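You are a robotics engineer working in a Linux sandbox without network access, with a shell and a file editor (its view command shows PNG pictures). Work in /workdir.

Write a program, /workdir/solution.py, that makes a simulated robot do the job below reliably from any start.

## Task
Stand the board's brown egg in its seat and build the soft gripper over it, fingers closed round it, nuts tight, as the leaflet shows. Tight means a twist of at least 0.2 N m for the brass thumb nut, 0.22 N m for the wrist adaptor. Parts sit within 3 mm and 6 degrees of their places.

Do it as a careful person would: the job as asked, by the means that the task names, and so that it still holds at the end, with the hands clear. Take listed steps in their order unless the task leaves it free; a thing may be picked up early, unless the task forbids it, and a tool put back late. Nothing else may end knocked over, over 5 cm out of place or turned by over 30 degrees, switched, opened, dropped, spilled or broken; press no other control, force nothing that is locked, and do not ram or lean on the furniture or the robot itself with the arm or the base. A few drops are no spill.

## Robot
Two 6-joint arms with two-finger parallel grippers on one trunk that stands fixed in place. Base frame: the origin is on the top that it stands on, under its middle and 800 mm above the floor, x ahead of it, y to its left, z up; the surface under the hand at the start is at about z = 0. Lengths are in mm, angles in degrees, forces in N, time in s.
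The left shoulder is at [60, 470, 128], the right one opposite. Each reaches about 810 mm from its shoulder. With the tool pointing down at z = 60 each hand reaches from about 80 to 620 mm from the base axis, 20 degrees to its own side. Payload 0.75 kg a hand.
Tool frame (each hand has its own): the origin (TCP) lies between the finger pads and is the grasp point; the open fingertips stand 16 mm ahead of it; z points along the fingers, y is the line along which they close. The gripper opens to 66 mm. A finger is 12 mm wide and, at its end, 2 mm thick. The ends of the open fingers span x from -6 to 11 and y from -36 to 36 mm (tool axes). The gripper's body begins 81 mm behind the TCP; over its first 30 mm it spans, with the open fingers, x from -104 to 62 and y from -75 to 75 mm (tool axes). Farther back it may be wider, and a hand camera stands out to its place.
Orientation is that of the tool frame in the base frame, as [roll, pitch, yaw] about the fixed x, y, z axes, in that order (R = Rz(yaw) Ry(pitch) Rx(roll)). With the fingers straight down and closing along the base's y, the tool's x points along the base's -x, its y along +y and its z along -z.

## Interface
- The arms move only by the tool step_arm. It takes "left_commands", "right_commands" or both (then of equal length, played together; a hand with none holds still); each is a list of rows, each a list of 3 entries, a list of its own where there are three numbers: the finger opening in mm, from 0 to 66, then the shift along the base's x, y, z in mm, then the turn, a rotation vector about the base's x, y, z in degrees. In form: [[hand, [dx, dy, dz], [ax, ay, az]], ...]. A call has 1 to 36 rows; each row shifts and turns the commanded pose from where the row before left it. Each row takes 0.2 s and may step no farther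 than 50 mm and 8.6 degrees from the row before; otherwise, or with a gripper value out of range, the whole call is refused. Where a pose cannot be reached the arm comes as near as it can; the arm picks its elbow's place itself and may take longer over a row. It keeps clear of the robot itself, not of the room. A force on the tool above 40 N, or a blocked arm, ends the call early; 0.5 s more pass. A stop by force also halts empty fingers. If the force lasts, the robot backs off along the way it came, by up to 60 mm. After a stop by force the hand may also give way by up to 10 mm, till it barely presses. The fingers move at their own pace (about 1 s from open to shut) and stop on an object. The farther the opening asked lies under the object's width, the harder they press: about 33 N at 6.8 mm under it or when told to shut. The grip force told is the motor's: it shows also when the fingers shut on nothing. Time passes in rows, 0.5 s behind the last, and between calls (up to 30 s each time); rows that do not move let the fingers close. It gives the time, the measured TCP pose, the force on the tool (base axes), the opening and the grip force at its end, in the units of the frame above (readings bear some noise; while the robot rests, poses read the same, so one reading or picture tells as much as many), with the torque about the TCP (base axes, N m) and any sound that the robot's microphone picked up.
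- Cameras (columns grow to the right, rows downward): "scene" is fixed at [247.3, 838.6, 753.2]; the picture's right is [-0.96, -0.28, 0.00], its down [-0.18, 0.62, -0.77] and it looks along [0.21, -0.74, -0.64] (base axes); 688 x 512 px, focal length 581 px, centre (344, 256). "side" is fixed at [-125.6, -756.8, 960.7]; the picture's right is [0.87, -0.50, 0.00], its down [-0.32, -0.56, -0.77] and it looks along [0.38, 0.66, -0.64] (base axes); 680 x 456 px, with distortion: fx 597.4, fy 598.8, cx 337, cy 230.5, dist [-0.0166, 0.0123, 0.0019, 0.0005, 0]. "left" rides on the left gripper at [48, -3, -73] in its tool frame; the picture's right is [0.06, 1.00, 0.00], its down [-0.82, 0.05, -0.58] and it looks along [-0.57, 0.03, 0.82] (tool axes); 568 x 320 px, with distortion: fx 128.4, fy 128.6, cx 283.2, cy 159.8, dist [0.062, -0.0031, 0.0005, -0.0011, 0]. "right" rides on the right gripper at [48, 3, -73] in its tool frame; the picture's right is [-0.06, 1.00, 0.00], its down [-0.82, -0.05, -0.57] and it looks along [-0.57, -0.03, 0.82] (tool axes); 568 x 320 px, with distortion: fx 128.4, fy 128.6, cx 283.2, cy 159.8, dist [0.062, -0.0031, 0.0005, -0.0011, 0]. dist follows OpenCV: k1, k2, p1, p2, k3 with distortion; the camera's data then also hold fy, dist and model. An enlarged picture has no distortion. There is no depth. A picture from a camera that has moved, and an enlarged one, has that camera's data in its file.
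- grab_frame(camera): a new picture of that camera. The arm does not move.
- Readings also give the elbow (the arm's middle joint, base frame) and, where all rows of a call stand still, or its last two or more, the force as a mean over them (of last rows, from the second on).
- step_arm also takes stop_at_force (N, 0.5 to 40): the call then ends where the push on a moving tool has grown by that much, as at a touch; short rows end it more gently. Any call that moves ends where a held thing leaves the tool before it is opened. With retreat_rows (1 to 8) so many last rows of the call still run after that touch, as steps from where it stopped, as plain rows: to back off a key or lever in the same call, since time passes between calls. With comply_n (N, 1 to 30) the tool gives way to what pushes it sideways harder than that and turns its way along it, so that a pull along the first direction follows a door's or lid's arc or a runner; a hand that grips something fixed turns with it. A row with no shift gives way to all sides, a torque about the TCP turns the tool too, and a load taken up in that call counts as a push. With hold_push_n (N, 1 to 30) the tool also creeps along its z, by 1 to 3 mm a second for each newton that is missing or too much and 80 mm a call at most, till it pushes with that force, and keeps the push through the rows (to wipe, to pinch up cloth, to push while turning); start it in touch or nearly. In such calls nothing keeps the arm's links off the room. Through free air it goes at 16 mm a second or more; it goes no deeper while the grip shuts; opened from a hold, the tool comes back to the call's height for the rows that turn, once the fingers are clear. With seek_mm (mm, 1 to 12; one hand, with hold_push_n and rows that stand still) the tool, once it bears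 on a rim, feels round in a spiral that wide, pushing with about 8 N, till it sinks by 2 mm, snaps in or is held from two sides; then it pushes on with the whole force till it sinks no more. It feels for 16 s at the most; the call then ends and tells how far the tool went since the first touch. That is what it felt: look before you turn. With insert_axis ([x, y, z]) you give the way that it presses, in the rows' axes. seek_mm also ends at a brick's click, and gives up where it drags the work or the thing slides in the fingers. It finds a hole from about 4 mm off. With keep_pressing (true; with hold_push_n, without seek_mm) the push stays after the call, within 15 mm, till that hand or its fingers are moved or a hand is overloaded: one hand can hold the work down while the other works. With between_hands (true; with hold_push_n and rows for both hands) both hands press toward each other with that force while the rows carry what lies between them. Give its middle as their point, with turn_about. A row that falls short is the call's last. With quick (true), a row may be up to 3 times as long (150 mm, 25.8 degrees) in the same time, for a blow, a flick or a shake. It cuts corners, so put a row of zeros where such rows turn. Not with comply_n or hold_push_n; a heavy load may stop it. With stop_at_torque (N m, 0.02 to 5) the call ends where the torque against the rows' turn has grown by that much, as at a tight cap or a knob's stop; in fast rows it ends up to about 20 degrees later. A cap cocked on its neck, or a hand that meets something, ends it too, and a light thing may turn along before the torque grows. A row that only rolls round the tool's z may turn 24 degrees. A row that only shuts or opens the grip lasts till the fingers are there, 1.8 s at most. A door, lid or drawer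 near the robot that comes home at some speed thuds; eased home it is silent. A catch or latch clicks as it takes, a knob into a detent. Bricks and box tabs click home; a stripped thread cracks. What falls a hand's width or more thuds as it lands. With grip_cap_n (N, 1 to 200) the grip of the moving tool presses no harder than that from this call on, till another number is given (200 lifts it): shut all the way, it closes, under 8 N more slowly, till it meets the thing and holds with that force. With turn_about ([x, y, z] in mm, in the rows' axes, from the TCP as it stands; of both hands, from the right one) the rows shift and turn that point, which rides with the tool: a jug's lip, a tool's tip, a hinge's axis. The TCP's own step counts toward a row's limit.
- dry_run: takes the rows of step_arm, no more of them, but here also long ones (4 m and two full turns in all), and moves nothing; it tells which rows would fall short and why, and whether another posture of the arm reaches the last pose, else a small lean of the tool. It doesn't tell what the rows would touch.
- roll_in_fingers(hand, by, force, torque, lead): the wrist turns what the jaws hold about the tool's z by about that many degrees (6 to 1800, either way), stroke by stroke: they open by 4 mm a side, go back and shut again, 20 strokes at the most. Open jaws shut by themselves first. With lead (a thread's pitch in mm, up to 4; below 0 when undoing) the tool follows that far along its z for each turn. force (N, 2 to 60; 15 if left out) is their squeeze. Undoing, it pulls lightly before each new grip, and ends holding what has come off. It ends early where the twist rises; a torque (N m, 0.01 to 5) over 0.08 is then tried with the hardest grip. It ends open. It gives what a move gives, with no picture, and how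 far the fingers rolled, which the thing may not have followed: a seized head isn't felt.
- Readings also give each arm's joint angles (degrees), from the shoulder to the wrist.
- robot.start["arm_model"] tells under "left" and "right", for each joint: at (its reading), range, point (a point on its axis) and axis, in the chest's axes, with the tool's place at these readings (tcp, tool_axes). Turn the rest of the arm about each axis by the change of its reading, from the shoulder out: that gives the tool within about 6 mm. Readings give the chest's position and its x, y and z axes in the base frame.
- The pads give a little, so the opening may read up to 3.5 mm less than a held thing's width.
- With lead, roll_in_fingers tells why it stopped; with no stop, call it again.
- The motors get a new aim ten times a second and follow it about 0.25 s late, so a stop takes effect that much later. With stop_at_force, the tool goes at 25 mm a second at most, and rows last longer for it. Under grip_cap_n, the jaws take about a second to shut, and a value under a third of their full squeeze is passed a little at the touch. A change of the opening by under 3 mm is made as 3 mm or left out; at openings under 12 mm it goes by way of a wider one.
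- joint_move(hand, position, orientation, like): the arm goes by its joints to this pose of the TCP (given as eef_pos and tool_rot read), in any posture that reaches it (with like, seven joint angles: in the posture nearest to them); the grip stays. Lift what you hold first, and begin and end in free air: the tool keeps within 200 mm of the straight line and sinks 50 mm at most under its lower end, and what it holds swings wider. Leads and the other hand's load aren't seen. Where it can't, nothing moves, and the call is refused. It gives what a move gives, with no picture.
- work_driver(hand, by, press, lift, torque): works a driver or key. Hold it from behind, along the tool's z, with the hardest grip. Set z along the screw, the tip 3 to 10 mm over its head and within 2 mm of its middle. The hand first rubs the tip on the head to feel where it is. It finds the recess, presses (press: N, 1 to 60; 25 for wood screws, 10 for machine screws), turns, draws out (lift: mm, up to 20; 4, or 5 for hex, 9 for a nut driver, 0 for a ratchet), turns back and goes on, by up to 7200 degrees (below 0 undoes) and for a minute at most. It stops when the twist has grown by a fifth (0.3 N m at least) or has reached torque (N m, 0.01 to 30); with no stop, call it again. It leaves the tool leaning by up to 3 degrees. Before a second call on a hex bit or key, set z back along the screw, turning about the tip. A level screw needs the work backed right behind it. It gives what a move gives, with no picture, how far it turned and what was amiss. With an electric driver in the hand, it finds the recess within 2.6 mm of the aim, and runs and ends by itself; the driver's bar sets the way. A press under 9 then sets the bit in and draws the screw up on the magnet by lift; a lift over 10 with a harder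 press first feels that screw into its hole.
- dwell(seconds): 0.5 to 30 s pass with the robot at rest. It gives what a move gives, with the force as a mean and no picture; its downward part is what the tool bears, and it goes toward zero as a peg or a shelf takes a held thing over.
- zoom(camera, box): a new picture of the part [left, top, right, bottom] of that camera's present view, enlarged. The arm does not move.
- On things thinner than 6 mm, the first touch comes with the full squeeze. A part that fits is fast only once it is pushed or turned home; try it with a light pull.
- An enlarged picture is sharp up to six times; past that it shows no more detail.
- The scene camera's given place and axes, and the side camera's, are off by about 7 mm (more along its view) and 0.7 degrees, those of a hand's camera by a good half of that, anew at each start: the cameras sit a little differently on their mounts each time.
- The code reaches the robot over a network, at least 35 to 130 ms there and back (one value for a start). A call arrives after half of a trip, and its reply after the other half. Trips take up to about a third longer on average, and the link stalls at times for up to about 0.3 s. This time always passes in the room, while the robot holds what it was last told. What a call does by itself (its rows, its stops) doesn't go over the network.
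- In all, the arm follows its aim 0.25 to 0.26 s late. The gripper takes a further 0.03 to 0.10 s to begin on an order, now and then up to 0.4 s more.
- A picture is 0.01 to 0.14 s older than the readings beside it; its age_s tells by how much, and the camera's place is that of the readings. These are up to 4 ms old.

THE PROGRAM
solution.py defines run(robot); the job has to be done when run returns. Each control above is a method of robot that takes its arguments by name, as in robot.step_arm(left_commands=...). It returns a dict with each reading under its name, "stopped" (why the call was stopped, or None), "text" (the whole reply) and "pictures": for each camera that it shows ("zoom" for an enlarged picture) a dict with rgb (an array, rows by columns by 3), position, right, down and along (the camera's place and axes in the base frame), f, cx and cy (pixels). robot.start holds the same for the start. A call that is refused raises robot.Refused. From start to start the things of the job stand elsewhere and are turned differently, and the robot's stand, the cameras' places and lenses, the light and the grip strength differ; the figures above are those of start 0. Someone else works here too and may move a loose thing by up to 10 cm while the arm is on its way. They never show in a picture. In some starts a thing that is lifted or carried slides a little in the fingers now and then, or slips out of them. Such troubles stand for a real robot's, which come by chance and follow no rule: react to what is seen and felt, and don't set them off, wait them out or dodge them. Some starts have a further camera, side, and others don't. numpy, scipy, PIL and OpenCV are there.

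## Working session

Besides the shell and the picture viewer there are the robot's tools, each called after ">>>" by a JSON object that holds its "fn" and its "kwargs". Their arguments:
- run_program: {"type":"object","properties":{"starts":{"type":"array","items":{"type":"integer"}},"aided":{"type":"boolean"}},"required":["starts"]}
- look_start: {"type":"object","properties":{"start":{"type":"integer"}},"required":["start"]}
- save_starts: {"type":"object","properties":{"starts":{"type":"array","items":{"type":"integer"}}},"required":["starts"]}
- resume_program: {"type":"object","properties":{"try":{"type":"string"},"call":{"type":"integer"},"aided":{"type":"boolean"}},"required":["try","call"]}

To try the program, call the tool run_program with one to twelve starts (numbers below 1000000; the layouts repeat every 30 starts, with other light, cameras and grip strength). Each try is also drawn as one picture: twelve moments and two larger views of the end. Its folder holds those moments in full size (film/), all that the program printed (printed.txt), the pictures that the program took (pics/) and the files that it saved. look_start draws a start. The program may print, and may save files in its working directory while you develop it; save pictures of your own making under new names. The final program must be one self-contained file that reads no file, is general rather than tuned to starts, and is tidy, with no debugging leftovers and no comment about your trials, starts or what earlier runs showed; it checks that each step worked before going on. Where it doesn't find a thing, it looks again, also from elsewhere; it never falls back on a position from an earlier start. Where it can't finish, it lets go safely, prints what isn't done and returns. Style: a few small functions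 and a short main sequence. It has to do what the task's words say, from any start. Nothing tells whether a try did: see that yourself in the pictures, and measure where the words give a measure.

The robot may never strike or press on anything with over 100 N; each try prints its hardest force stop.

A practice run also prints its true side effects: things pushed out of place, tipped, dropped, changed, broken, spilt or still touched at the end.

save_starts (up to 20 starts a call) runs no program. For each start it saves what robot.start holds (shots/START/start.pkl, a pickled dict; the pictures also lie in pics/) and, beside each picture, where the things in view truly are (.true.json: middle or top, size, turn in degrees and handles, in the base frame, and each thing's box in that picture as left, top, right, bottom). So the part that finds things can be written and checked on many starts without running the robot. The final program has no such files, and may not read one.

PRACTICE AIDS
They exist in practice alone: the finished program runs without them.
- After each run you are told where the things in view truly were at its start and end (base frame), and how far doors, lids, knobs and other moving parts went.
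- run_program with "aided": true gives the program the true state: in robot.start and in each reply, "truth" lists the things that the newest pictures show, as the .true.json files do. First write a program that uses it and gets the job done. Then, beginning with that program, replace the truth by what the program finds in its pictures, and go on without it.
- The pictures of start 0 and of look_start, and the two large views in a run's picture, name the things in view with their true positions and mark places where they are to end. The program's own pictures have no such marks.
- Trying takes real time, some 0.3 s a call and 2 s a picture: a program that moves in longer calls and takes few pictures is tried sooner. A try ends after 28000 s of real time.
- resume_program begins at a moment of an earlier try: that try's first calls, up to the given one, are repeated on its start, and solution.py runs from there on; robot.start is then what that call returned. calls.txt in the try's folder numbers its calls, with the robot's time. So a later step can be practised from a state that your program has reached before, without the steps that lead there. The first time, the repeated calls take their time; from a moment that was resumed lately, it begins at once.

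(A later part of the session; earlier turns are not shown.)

```bash
cd /workdir; ls; ls src dev; wc -l src/*.py; cat src/a_geometry.py src/b_shapes.py
```

```text
build.py
dev
lay.py
pics
runs
sheet.py
shots
solution.py
src
start0
dev:
__pycache__
base.py
cams006.pkl
fit005.pkl
hooks.py
kin.py
mont.py
plot.py
sfit.py
shapes.py
sol.py
t1.py
t10.py
t11.py
t2.py
t3.py
t4.py
t5.py
t6.py
t7.py
t8.py
t9.py
truth.py
vis.py

src:
a_geometry.py
b_shapes.py
c_vision.py
d_belief.py
e_arm.py
f_space.py
g_cell.py
  117 src/a_geometry.py
  204 src/b_shapes.py
  179 src/c_vision.py
   76 src/d_belief.py
  156 src/e_arm.py
   78 src/f_space.py
  140 src/g_cell.py
  950 total
"""Builds the soft gripper on its trial stand, round the board's egg.

Every thing is a small model of edges and convex solids. The models are fitted to the edges in the camera
pictures, and one Kalman filter keeps the places of the things together with the errors of arms and cameras.
Lengths are in mm, angles in degrees, and poses are 4 x 4 matrices, often stacked.
"""
from collections import namedtuple
from functools import lru_cache

import cv2
import numpy as np
from scipy.sparse.csgraph import dijkstra
from scipy.spatial import ConvexHull
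from scipy.spatial.transform import Rotation

cv2.setNumThreads(1)
X, Y, Z = np.eye(3)
norm = np.linalg.norm


class Setback(Exception):
    """A step did not work out. It may be tried again."""


# ---------------------------------------------------------------------------------------------- geometry

def unit(v):
    return v / np.maximum(norm(v, axis=-1, keepdims=True), 1e-12)


def angle(a, b):
    return np.degrees(np.arccos(np.clip((unit(a) * unit(b)).sum(-1), -1, 1)))


def frame(axes, at):
    T = np.zeros(np.broadcast_shapes(np.shape(axes)[:-2], np.shape(at)[:-1]) + (4, 4))
    T[..., :3, :3], T[..., :3, 3], T[..., 3, 3] = axes, at, 1
    return T


def pose(turn=(0, 0, 0), at=(0, 0, 0)):
    """The pose with this rotation vector and this origin."""
    axes = Rotation.from_rotvec(np.reshape(turn, (-1, 3)), degrees=True).as_matrix()
    return frame(axes.reshape(np.shape(turn) + (3,)), at)


def about(axis, degrees):
    return pose(np.multiply.outer(degrees, axis))


def along(axis, distance):
    return frame(np.eye(3), np.multiply.outer(distance, axis))


def inv(T):
    axes = T[..., :3, :3].swapaxes(-1, -2)
    return frame(axes, -(axes @ T[..., :3, 3:])[..., 0])


def move(T, points):
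    if np.ndim(points) == 1:
        return T[..., :3, :3] @ points + T[..., :3, 3]
    return points @ T[..., :3, :3].swapaxes(-1, -2) + T[..., None, :3, 3]


def twist(T):
    """Origin and rotation vector of a pose, as six numbers."""
    turn = Rotation.from_matrix(T[..., :3, :3].reshape(-1, 3, 3)).as_rotvec(degrees=True)
    return np.concatenate([T[..., :3, 3], turn.reshape(T.shape[:-2] + (3,))], -1)


def untwist(six):
    return pose(six[..., 3:], six[..., :3])


def adjoint(T):
    """Carries a small twist from the frame T to the frame that T is given in."""
    axes = T[:3, :3]
    return np.block([[axes, np.radians(np.cross(T[:3, 3], axes.T).T)], [np.zeros((3, 3)), axes]])


def swing(a, b):
    """The smallest turn that takes direction a to direction b."""
    return pose(unit(np.cross(a, b) + 1e-9 * X) * np.expand_dims(angle(a, b), -1))


def pivot(point, T):
    """The motion T, carried out about a point."""
    return pose(at=point) @ T @ pose(at=-np.asarray(point))


def spread(*sigmas):
    return np.diag(np.square(np.hstack(sigmas)).astype(float))


def combine(a, b):
    """All products of two stacks of poses."""
    return (a.reshape(-1, 1, 4, 4) @ b.reshape(1, -1, 4, 4)).reshape(-1, 4, 4)


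def arc(radius, first=0, last=330, at=(0, 0), step=30):
    a = np.radians(np.linspace(first, last, int(np.ceil(abs(last - first) / step)) + 1))
    return np.c_[np.cos(a), np.sin(a)] * radius + at


def turned(outline, degrees):
    return np.asarray(outline, float) @ about(Z, degrees)[:2, :2].T


def thrice(outline):
    return np.vstack([turned(outline, a) for a in (0, 120, 240)])


def rect(x0, x1, y0, y1):
    return np.array([[x0, y0], [x1, y0], [x1, y1], [x0, y1]], float)


# ------------------------------------------------------------------------------------------------ shapes

class Shape:
    """Edges to look for, and convex solids that hide things and must not be hit."""

    def __init__(self, step=1.0):
        self.step = step
        self.edges = np.zeros((0, 10))  # point, tangent, outward, length
        self.rounds = np.zeros((0, 7))  # axis x and y, radius, z, normal r and z, length
        self.corners, self.faces, self.tints = [], [], []

    def line(self, a, b, outward):
        a, b = np.array([a, b], float)
        count = max(1, round(norm(b - a) / self.step))
        points = a + (np.arange(count)[:, None] + .5) / count * (b - a)
        rest = np.r_[unit(b - a), unit(np.array(outward, float)), norm(b - a) / count]
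        self.edges = np.vstack([self.edges, np.c_[points, np.tile(rest, (count, 1))]])
        return self

    def circle(self, radius, z, outward, at=(0, 0)):
        count = max(16, round(2 * np.pi * radius / self.step))
        ray = move(about(Z, np.arange(count) * 360 / count), X)
        self.edges = np.vstack([self.edges, np.c_[
            ray * radius + (*at, z), np.cross(Z, ray), unit(outward[0] * ray + outward[1] * Z),
            np.full(count, 2 * np.pi * radius / count)]])
        return self

    def hole(self, radius, z, side, at=(0, 0)):
        return self.circle(radius, z, (0, side), at)

    def solid(self, points, tint=None):
        hull = ConvexHull(points)
        self.corners.append(hull.points[hull.vertices])
        self.faces.append(hull.equations[np.unique(hull.equations.round(3) + 0., True, axis=0)[1]])
        self.tints.append(tint)
        return self

    def block(self, outline, z0, z1, tint=None):
        return self.solid([(*p, z) for p in outline for z in (z0, z1)], tint)

    def rim(self, outline, z0, z1):
        """The edges of a plate whose outline runs anticlockwise."""
        points = outline[norm(outline - np.roll(outline, 1, 0), axis=1) > 1e-3]
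        after = np.roll(points, -1, 0)
        normals = turned(unit(after - points), -90)
        for p, q, n, before in zip(points, after, normals, np.roll(normals, 1, 0)):
            self.line((*p, z0), (*q, z0), (*n, -1)).line((*p, z1), (*q, z1), (*n, 1))
            if n @ before < .8:
                self.line((*p, z0), (*p, z1), (*(n + before), 0))
        return self

    def plate(self, outline, z0, z1, tint=None):
        return self.rim(outline, z0, z1).block(outline, z0, z1, tint)

    def lathe(self, profile, tint=None, at=(0, 0), rims=(-1,)):
        """A convex body of revolution. The profile lists radius and height from the bottom up."""
        profile = np.array(profile, float)
        for a, b in zip(profile, profile[1:]):
            count = max(1, round(norm(b - a) / self.step))
            points = a + (np.arange(count)[:, None] + .5) / count * (b - a)
            rest = np.r_[turned(unit(b - a), -90), norm(b - a) / count]
            self.rounds = np.vstack([self.rounds, np.c_[np.tile(at, (count, 1)), points,
                                                        np.tile(rest, (count, 1))]])
        for i in rims:
            self.circle(*profile[i], (1, -1 if i == 0 else 1), at)
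        kept = profile[np.unique(np.linspace(0, len(profile) - 1, 7).round().astype(int))]
        return self.solid([(*p, z) for radius, z in kept for p in arc(radius, at=at)], tint)

    def rod(self, radius, z0, z1, tint=None, at=(0, 0), rims=(0, -1)):
        return self.lathe([(radius, z0), (radius, z1)], tint, at, rims)

    def pin(self, radius, z0, z1, tint=None, at=(0, 0), taper=(1, 1)):
        return self.lathe([(radius, z0), (radius, z1 - taper[1]), (radius - taper[0], z1)], tint, at)

    def done(self):
        most = max(map(len, self.faces))
        self.planes = np.array([np.resize(f, (most, 4)) for f in self.faces], np.float32)
        middles = [(c.min(0) + c.max(0)) / 2 for c in self.corners]
        self.balls = np.array([(*m, norm(c - m, axis=1).max()) for m, c in zip(middles, self.corners)])
        self.points = np.vstack(self.corners)
        self.middle = (self.points.min(0) + self.points.max(0)) / 2
        self.radius = norm(self.points - self.middle, axis=1).max()
        return self

    def hides(self, points, eye):
        """Which of the points the solids hide from the eye."""
        rays, middles = eye - points, self.balls[:, :3]
        t = np.clip((middles @ rays.T - (points * rays).sum(1)) / (rays * rays).sum(1), 0, 1)
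        miss = points + t[..., None] * rays - middles[:, None]
        solid, i = np.nonzero((miss * miss).sum(2) < self.balls[:, 3:] ** 2)
        planes = self.planes[solid]
        a = np.einsum('nkj,nj->nk', planes[..., :3], points[i].astype(np.float32)) + planes[..., 3]
        b = (self.planes[..., :3] @ eye + self.planes[..., 3])[solid]
        t = a / np.where(abs(a - b) < 1e-9, -1e-9, a - b)
        hit = np.where(a > b, t, 0).max(1, initial=0) < np.where(a > b, 1, t).min(1, initial=1)
        return np.bincount(i[hit], minlength=len(points)) > 0

    def outline(self, eye):
        """Points on the edges and contours that the eye sees, with outward normals and seen lengths."""
        points, tangents, outward = np.split(self.edges[:, :9], 3, 1)
        across = np.cross(tangents, unit(points - eye))
        across *= np.where((across * outward).sum(1) < 0, -1, 1)[:, None]
        found = [(points, unit(across), self.edges[:, 9] * norm(across, axis=1), outward)]
        x, y, radius, z, nr, nz, length = self.rounds.T
        cos = (nr * radius + nz * (z - eye[2])) / np.maximum(nr * np.hypot(eye[0] - x, eye[1] - y), 1e-9)
        seen = abs(cos) < .995
        for side in (1, -1):
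            a = np.arctan2(eye[1] - y, eye[0] - x) + side * np.arccos(np.clip(cos, -1, 1))
            c, s = np.cos(a), np.sin(a)
            points, normals = np.c_[x + radius * c, y + radius * s, z], np.c_[nr * c, nr * s, nz]
            lengths = length * norm(np.cross(np.c_[-nz * c, -nz * s, nr], unit(points - eye)), axis=1)
            found.append((points[seen], normals[seen], lengths[seen], normals[seen]))
        points, normals, lengths, outward = map(np.concatenate, zip(*found))
        seen = ~self.hides(points + .25 * outward, eye)
        return points[seen], normals[seen], lengths[seen]


POSTS = thrice([(70, 0)])
RACK_SLOTS = [(100, y) for y in (-256, -200, -144)]


def add_board(shape):
    """The board and its rack. The origin lies on the board, under the middle of the stand."""
    shape.plate(rect(-115, 144.5, -300, 300), -8, 0).plate(rect(120, 126, -285, -115), 0, 122)
    ends = [-285] + [y + side for _, y in RACK_SLOTS for side in (-11.25, 11.25)] + [-115]
    for a, b in zip(ends[::2], ends[1::2]):
        shape.plate(rect(74, 120, a, b), 116, 122)
    return shape


def add_stand(shape):
    foot = np.vstack([arc(18, 0, 345, post, 15) for post in POSTS] + [arc(56, 0, 345, step=15)])
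    shape.plate(foot[ConvexHull(foot).vertices], 0, 12).pin(4.8, 12, 22)
    for post in POSTS:
        shape.rod(8, 12, 152, at=post).pin(4, 152, 174, at=post)
    return shape


def egg_shape():
    a = np.linspace(.04, np.pi - .04, 70)
    up = -np.cos(a)
    profile = np.c_[21.5 * np.sin(a) * (1 - .09 * up - .02 * up * up), 28.5 * (1 + up)]
    return Shape(1.5).lathe(profile, 'shell', rims=()).done()


def palm_shape():
    shape, tine = Shape(1.5), np.array([(32, -16), (56, -16), (56, -10.5), (52, -6.5), (28.8, -6.5)])
    fork = turned(np.vstack([tine, tine[::-1] * (1, -1)]), 60)
    shape.rim(thrice(np.vstack([arc(12, -90, 90, (70, 0), 20), arc(35.8, 19.6, 33.4), fork,
                                arc(35.8, 86.6, 100.4)])), 0, 8).block(arc(28.8), 0, 8, 'white')
    for a, post in zip((0, 120, 240), POSTS):
        shape.block(turned([*arc(12, -90, 90, (70, 0), 45), (0, 12), (0, -12)], a), 0, 8, 'white')
        shape.hole(4.6, 8, 1, post)
        for side in (1, -1):
            shape.block(turned(np.r_[tine[1:4], [(15, -6.5), (15, -16)]] * (1, side), a + 60), 0, 8, 'white')
    return shape.rod(9, 8, 32, 'white').pin(4, 32, 58).done()


def manifold_shape():
    shape = Shape(1.5).block(arc(22), 0, 12, 'white').hole(4.8, 12, 1)
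    shape.rim(thrice(np.vstack([arc(11, -90, 90, (40, 0), 20), arc(22, 30, 90, step=15)])), 0, 12)
    for a in (0, 120, 240):
        shape.block(turned([*arc(11, -90, 90, (40, 0), 45), (0, 11), (0, -11)], a), 0, 12, 'white')
        shape.hole(5.1, 12, 1, turned((40, 0), a))
    return shape.done()


def finger_shape():
    """The block and barb of a bellows finger. The bellows hang below and curl toward -x."""
    shape = Shape().plate(rect(-10.7, 10.7, -13.5, 13.5), 0, 16, 'white').pin(4, 16, 35, 'brass', taper=(1.5, 3))
    return shape.solid([(x + dx, y, z) for x, z in ((0, -10), (-3, -60), (-22, -107))
                        for dx in (-10, 10) for y in (-11, 11)]).done()


@lru_cache(64)
def jaws_shape(opening):
    """The two fingers of a hand in the tool frame, with the parts of the hand that its camera sees."""
    shape = Shape()
    for side in (1, -1):
        def place(*points):
            return (np.array(points, float) + (0, opening / 2, 0)) * (1, side, 1)
        near, far, heel, back, root = place((9.03, -.1, 15.25), (-.81, -.1, 15.25), (9.03, 1.6, 15.25),
                                            (21.01, 27.74, -44), (-26.32, 7.11, -55))
        shape.line(near, far, (0, -side, 1)).line(near, heel, (1, 0, 1))
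        shape.line(heel, back, (1, side, .5)).line(far, root, (-1, -side, 0))
        shape.solid([near, far, heel, far + heel - near, back, root, *place((22, 5.5, -44), (-26, 23, -55))])
        shape.solid(place(*[(x, y, z) for x, z in arc(10.8, 0, 345, (17.83, -51.81), 15) for y in (6, 45)]))
        shape.solid(place(*[(x, y, z) for x in (-26, 20) for y in (7, 45) for z in (-50, -80)]))
    return shape.block(rect(-60, 25, -90, 90), -90, -70).done()


BOARD, STAND = add_board(Shape(3)).done(), add_stand(Shape(2)).done()
STATION = add_stand(add_board(Shape(4))).done()
EGG, PALM, MANIFOLD, FINGER = egg_shape(), palm_shape(), manifold_shape(), finger_shape()
SEAT = Shape().rod(18, 0, 28, 'black').hole(16, 28, 1).hole(5.2, 0, -1).done()
EGG_REST = Shape(1.5).rod(22, 0, 12).hole(17, 12, 1).done()
NUT = Shape(.7).rod(7.9, 0, 5, 'brass').rod(12.75, 5, 15, 'brass').hole(4.3, 15, 1).hole(4.3, 0, -1).done()
RING = Shape(.5).lathe([(7.5, 0), (8, .6), (8, 9.4), (7.5, 10)], 'blue', rims=(0, -1))
RING = RING.hole(4.3, 10, 1).hole(4.3, 0, -1).done()
ADAPTOR = Shape().rod(21, 0, 18, 'metal').rod(20, 18, 30, 'metal', rims=(-1,)).rod(6.7, 30, 33, 'brass')
ADAPTOR = ADAPTOR.pin(3.5, 33, 45, 'brass', taper=(1, 2)).hole(4.4, 0, -1).done()
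COUPLING = Shape(.6).rod(7.4, 0, 13.5, 'metal').rod(8, 13.5, 26, 'blue').hole(4.5, 0, -1).done()
```

```bash
cd /workdir; cat src/c_vision.py src/d_belief.py
```

```text
# ------------------------------------------------------------------------------------------------ vision

Marks = namedtuple('Marks', 'points normals weights pixels across gain')
Fit = namedtuple('Fit', 'pose step info score seen')


class View:
    """A picture, with the pose that its camera had and the shapes that stood about."""

    def __init__(self, picture):
        self.rgb, self.dist = picture['rgb'], picture.get('dist')
        self.focal = np.array([picture['f'], picture.get('fy', picture['f'])])
        self.centre = np.array([picture['cx'], picture['cy']]) - .5
        self.size = np.array(self.rgb.shape[1::-1])
        self.image = cv2.GaussianBlur(np.sqrt(self.rgb.astype(np.float32) + 4) * 16, (0, 0), .8)
        u, _, vt = np.linalg.svd(np.array([picture[k] for k in ('right', 'down', 'along')]).T)
        self.told = frame(u @ vt, picture['position'])
        self.pose, self.blockers, self.maps = self.told, [], {}

    def project(self, points):
        """The pixels of points in the camera's frame."""
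        flat = points[..., :2] / np.maximum(points[..., 2:], 1e-3)
        if self.dist is not None:
            k1, k2, p1, p2, k3 = self.dist
            r2, a, b = np.minimum((flat ** 2).sum(-1, keepdims=True), 9), flat[..., :1], flat[..., 1:]
            flat = flat * (1 + k1 * r2 + k2 * r2 ** 2 + k3 * r2 ** 3) + np.concatenate(
                [2 * p1 * a * b + p2 * (r2 + 2 * a * a), p1 * (r2 + 2 * b * b) + 2 * p2 * a * b], -1)
        return flat * self.focal + self.centre

    def pixel(self, points):
        return self.project(move(inv(self.pose), points))

    def ray(self, pixel):
        """The direction in which a pixel of an enlarged picture looks."""
        return self.pose[:3, :3] @ unit(np.r_[(pixel - self.centre) / self.focal, 1])

    def inside(self, pixels, margin=2):
        return ((pixels > margin) & (pixels < self.size - 1 - margin)).all(-1)

    def marks(self, shape, T, owner=None):
        """Where the edges of a shape at pose T would show."""
        eye, local = self.pose[:3, 3], inv(self.pose) @ T
        points, normals, lengths = shape.outline(move(inv(T), eye))
        seen = move(local, points)
        keep = np.flatnonzero(self.inside(self.project(seen)) & (seen[:, 2] > 15))
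        for other, body, place in self.blockers:
            if other is not owner:
                probes = move(inv(place) @ T, points[keep] + .4 * normals[keep])
                origin = move(inv(place), eye)
                keep = keep[~body.hides(probes + .6 * unit(origin - probes), origin)]
        seen, outward = seen[keep], normals[keep] @ local[:3, :3].T
        pixels = self.project(seen)
        tangent = (self.project(seen + .05 * np.cross(outward, unit(seen))) - pixels) / .05
        across = unit(tangent[:, ::-1] * (1, -1))
        gain = ((self.project(seen + .05 * outward) - pixels) / .05 * across).sum(1)
        weights = np.minimum(lengths[keep] * norm(tangent, axis=1), 4) / 4
        return Marks(points[keep], normals[keep], weights, pixels, across * np.sign(gain)[:, None], abs(gain))

    def peaks(self, marks, reach):
        """Offsets and strengths of the four best picture edges across each mark."""
        steps = np.arange(-reach - 1, reach + 1.01, .5)
        grid = marks.pixels[:, None] + steps[:, None] * marks.across[:, None]
        sideways = marks.across[:, None, ::-1] * (-1.5, 1.5)
        profile = sum(cv2.remap(self.image, (grid + k * sideways).astype(np.float32), None, cv2.INTER_LINEAR,
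                                borderMode=cv2.BORDER_REPLICATE) for k in (-1, 0, 1)) / 3
        slope = norm(profile[:, 2:] - profile[:, :-2], axis=2)
        a, b, c = slope[:, :-2], slope[:, 1:-1], slope[:, 2:]
        peak = (b > a) & (b >= c)
        offsets = steps[2:-2] + peak * .25 * (a - c) / np.minimum(a - 2 * b + c, -1e-6)
        strengths = peak * (b * b / (b * b + 49)) ** 1.5
        best = np.argsort(-strengths / (1 + (steps[2:-2] / reach) ** 2), axis=1)[:, :4]
        return np.take_along_axis(offsets, best, 1), np.take_along_axis(strengths, best, 1)

    def edge_maps(self, shrink):
        """The strength of the edges in eight directions, in a shrunken copy of the picture."""
        if shrink not in self.maps:
            image = cv2.resize(self.image, None, fx=1 / shrink, fy=1 / shrink, interpolation=cv2.INTER_AREA)
            gx, gy = (cv2.Sobel(image, -1, *d, scale=1 / 8) for d in ((1, 0), (0, 1)))
            xx, yy, xy = (gx * gx).sum(2), (gy * gy).sum(2), (gx * gy).sum(2)
            maps = []
            for a in np.arange(8, dtype=np.float32) * np.pi / 8:
                power = xx * np.cos(a) ** 2 + yy * np.sin(a) ** 2 + xy * np.sin(2 * a)
                edge = cv2.GaussianBlur((power / (xx + yy + 1e-6)) ** 3 * power / (power + 25), (0, 0), .8)
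                maps.append(edge - .7 * cv2.blur(edge, (11, 11)))
            self.maps[shrink] = np.array(maps)
        return self.maps[shrink]

    def support(self, pixels, across, shrink):
        """The edge strength at these pixels, across these directions."""
        maps = self.edge_maps(shrink)
        u, v = np.moveaxis(((pixels + .5) / shrink).astype(int), -1, 0)
        way = np.round(np.arctan2(across[..., 1], across[..., 0]) / np.pi * 8).astype(int) % 8
        return maps[way, v.clip(0, maps.shape[1] - 1), u.clip(0, maps.shape[2] - 1)] * self.inside(pixels)

    def slide(self, marks, reach):
        """The shift of up to reach pixels that lays the marks on the picture's edges, and how well."""
        shrink = int(np.clip(np.ceil(reach / 12), 1, 4))
        steps = np.arange(-(reach // shrink), reach // shrink + 1) * shrink
        shifts = np.stack(np.meshgrid(steps, steps), -1).reshape(-1, 2)
        few = slice(None, None, len(marks.weights) // 200 + 1)
        weights = marks.weights[few]
        scores = self.support(marks.pixels[few] + shifts[:, None], marks.across[few], shrink) @ weights
        scores *= (1 - .15 * (shifts ** 2).sum(1) / reach ** 2) / weights.sum()
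        return shifts[scores.argmax()], scores.max()


def attraction(offsets, strengths, expected, sigma):
    """How far the nearby edges draw each mark, and how sure it is that there is one."""
    weights = strengths * np.exp(-.5 * ((offsets - expected[:, None]) / sigma) ** 2)
    total = weights.sum(1)
    return (weights * offsets).sum(1) / np.maximum(total, 1e-9) - expected, total / (total + .12)


def sensitivity(marks):
    """Pixels that each mark moves across its edge for a twist of the shape."""
    return np.c_[marks.normals, np.radians(np.cross(marks.points, marks.normals))] * marks.gain[:, None]


def refine(shape, start, doubt, views, owner=None, widths=(4, 2, 1), guess=None, slack=0.01):
    """Fits a shape to the edges in the views. Its pose is start, with the covariance doubt.

    Each view may also be off by a shift of about slack (mm), and may show the outline a little too fat or thin.
    """
    size = 6 + 3 * len(views)
    x, prior = np.zeros(size), np.zeros((size, size))
    x[:6], prior[:6, :6] = 0 if guess is None else guess, np.linalg.inv(doubt + 1e-8 * np.eye(6))
    prior[6:, 6:] = np.linalg.inv(spread(*[(slack, slack, .12)] * len(views)))
    for width in widths:
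        rows = []
        for i, view in enumerate(views):
            marks = view.marks(shape, start @ untwist(x[:6]), owner)
            if len(marks.weights) > 5:
                slope, own = np.zeros((len(marks.weights), size)), slice(6 + 3 * i, 9 + 3 * i)
                slope[:, :6] = sensitivity(marks)
                slope[:, own] = np.c_[marks.across * marks.gain[:, None], marks.gain + 2]
                marks = marks._replace(pixels=marks.pixels + marks.across * (slope[:, own] @ x[own])[:, None])
                rows.append((slope, marks.weights, *view.peaks(marks, int(2.5 * width + 1))))
        if not rows:
            return Fit(start, np.zeros(6), np.zeros((6, 6)), 0, 0)
        slope, weights, offsets, strengths = map(np.concatenate, zip(*rows))
        step = np.zeros(size)
        for k in range(8):
            sigma = width * (1 - .05 * k)
            pull, sure = attraction(offsets, strengths, slope @ step, sigma)
            weighted = slope.T * weights * sure / max(sigma, 1) ** 2
            info = weighted @ slope + prior
            step += np.linalg.solve(info, weighted @ pull - prior @ (x + step)) * (1.5 if 0 < k < 6 else 1)
        x += step
    sure = attraction(offsets, strengths, slope @ step, 1)[1]
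    info = info[:6, :6] - info[:6, 6:] @ np.linalg.solve(info[6:, 6:], info[6:, :6]) - prior[:6, :6]
    return Fit(start @ untwist(x[:6]), x[:6], info, weights @ sure / weights.sum(), weights.sum())


def track(shape, start, doubt, view, owner=None):
    """Fits a shape in one view, searching as widely as the doubt about its pose calls for."""
    marks = view.marks(shape, start, owner)
    if len(marks.weights) < 6:
        return Fit(start, np.zeros(6), np.zeros((6, 6)), 0, 0)
    slope = sensitivity(marks)
    blur = np.sqrt(np.average(((slope @ doubt) * slope).sum(1), weights=marks.weights))
    widths = [w for w in (4, 2.5) if w < 1.5 * blur] + [1.6, 1]
    draws = np.random.default_rng(0).multivariate_normal(np.zeros(6), doubt, 12 * (blur > 4), 'ignore')
    guesses = []
    for guess in np.r_[np.zeros((1, 6)), draws, -draws][:25 * (blur > 2)]:
        marks = view.marks(shape, start @ untwist(guess), owner)
        if len(marks.weights) > 5:
            slope = sensitivity(marks)
            shift, score = view.slide(marks, int(min(3.5 * blur, 60)))
            gain = doubt @ (slope.T * marks.weights)
            guesses.append((score, guess + np.linalg.solve(gain @ slope + np.eye(6), gain @ marks.across @ shift)))
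    guesses = [None] + [guess for _, guess in sorted(guesses, key=lambda g: -g[0])[:3]]
    fits = [refine(shape, start, doubt, [view], owner, widths, guess) for guess in guesses]
    return max(fits, key=lambda fit: fit.score - .003 * surprise(fit, doubt))


def surprise(fit, doubt):
    return fit.step @ np.linalg.solve(doubt + 1e-6 * np.eye(6), fit.step)


# ------------------------------------------------------------------------------------------------ belief

class Thing:
    """Something rigid, placed in the frame of its parent, or in the base frame."""

    def __init__(self, shape, local, parent=None):
        self.shape, self.local, self.parent, self.span = shape, local, parent, slice(0)

    def world(self):
        return self.local if self.parent is None else self.parent.world() @ self.local

    def slope(self):
        return np.eye(6)

    def nudge(self, step):
        self.local = self.local @ untwist(step)


class Belief:
    """A Kalman filter over the errors of all things, arms and cameras."""

    def __init__(self):
        self.nodes, self.cov = [], np.zeros((0, 0))

    def reset(self, node, doubt):
        """Takes a node in, or forgets what was learnt about its errors."""
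        if node not in self.nodes:
            self.nodes.append(node)
            node.span = slice(len(self.cov), len(self.cov) + len(doubt))
            self.cov = np.pad(self.cov, (0, len(doubt)))
        self.cov[node.span] = self.cov[:, node.span] = 0
        return self.loosen(node, doubt)

    def loosen(self, node, doubt):
        self.cov[node.span, node.span] += doubt
        return node

    def slope(self, thing, other):
        """How the pose of a thing, seen from another, depends on all the errors."""
        slope, back = np.zeros((6, len(self.cov))), inv(thing.world())
        for node, sign in ((thing, 1), (other, -1)):
            while node is not None:
                slope[:, node.span] += sign * adjoint(back @ node.world()) @ node.slope()
                node = node.parent
        return slope

    def doubt(self, thing, other):
        slope = self.slope(thing, other)
        return slope @ self.cov @ slope.T

    def learn(self, thing, camera, fit):
        """Takes in a fit that started from the present belief. No fit counts as exact."""
        slope, doubt = self.slope(thing, camera), self.doubt(thing, camera)
        floor = np.linalg.inv(np.eye(6) + fit.info @ loose(thing.shape.middle, .1, 12 / thing.shape.radius))
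        pull = floor @ (fit.info @ fit.step + np.linalg.solve(doubt + 1e-8 * np.eye(6), fit.step))
        gain = self.cov @ slope.T @ np.linalg.inv(np.eye(6) + floor @ fit.info @ doubt)
        self.cov = self.cov - gain @ floor @ fit.info @ slope @ self.cov
        self.cov = (self.cov + self.cov.T) / 2
        for node in self.nodes:
            node.nudge(gain[node.span] @ pull)

    def adopt(self, thing, parent):
        """From now on the thing moves with this parent."""
        slope = self.slope(thing, parent)
        rows = slope @ self.cov
        self.cov[thing.span], self.cov[:, thing.span] = rows, rows.T
        self.cov[thing.span, thing.span] = rows @ slope.T
        thing.local, thing.parent = inv(np.eye(4) if parent is None else parent.world()) @ thing.world(), parent


def loose(where, shift, turn):
    """The covariance of a pose that may shift, and may turn about a point or in a frame."""
    carry = adjoint(where if np.ndim(where) == 2 else pose(at=where))
    return carry @ spread(np.broadcast_to(shift, 3), np.broadcast_to(turn, 3)) @ carry.T
```

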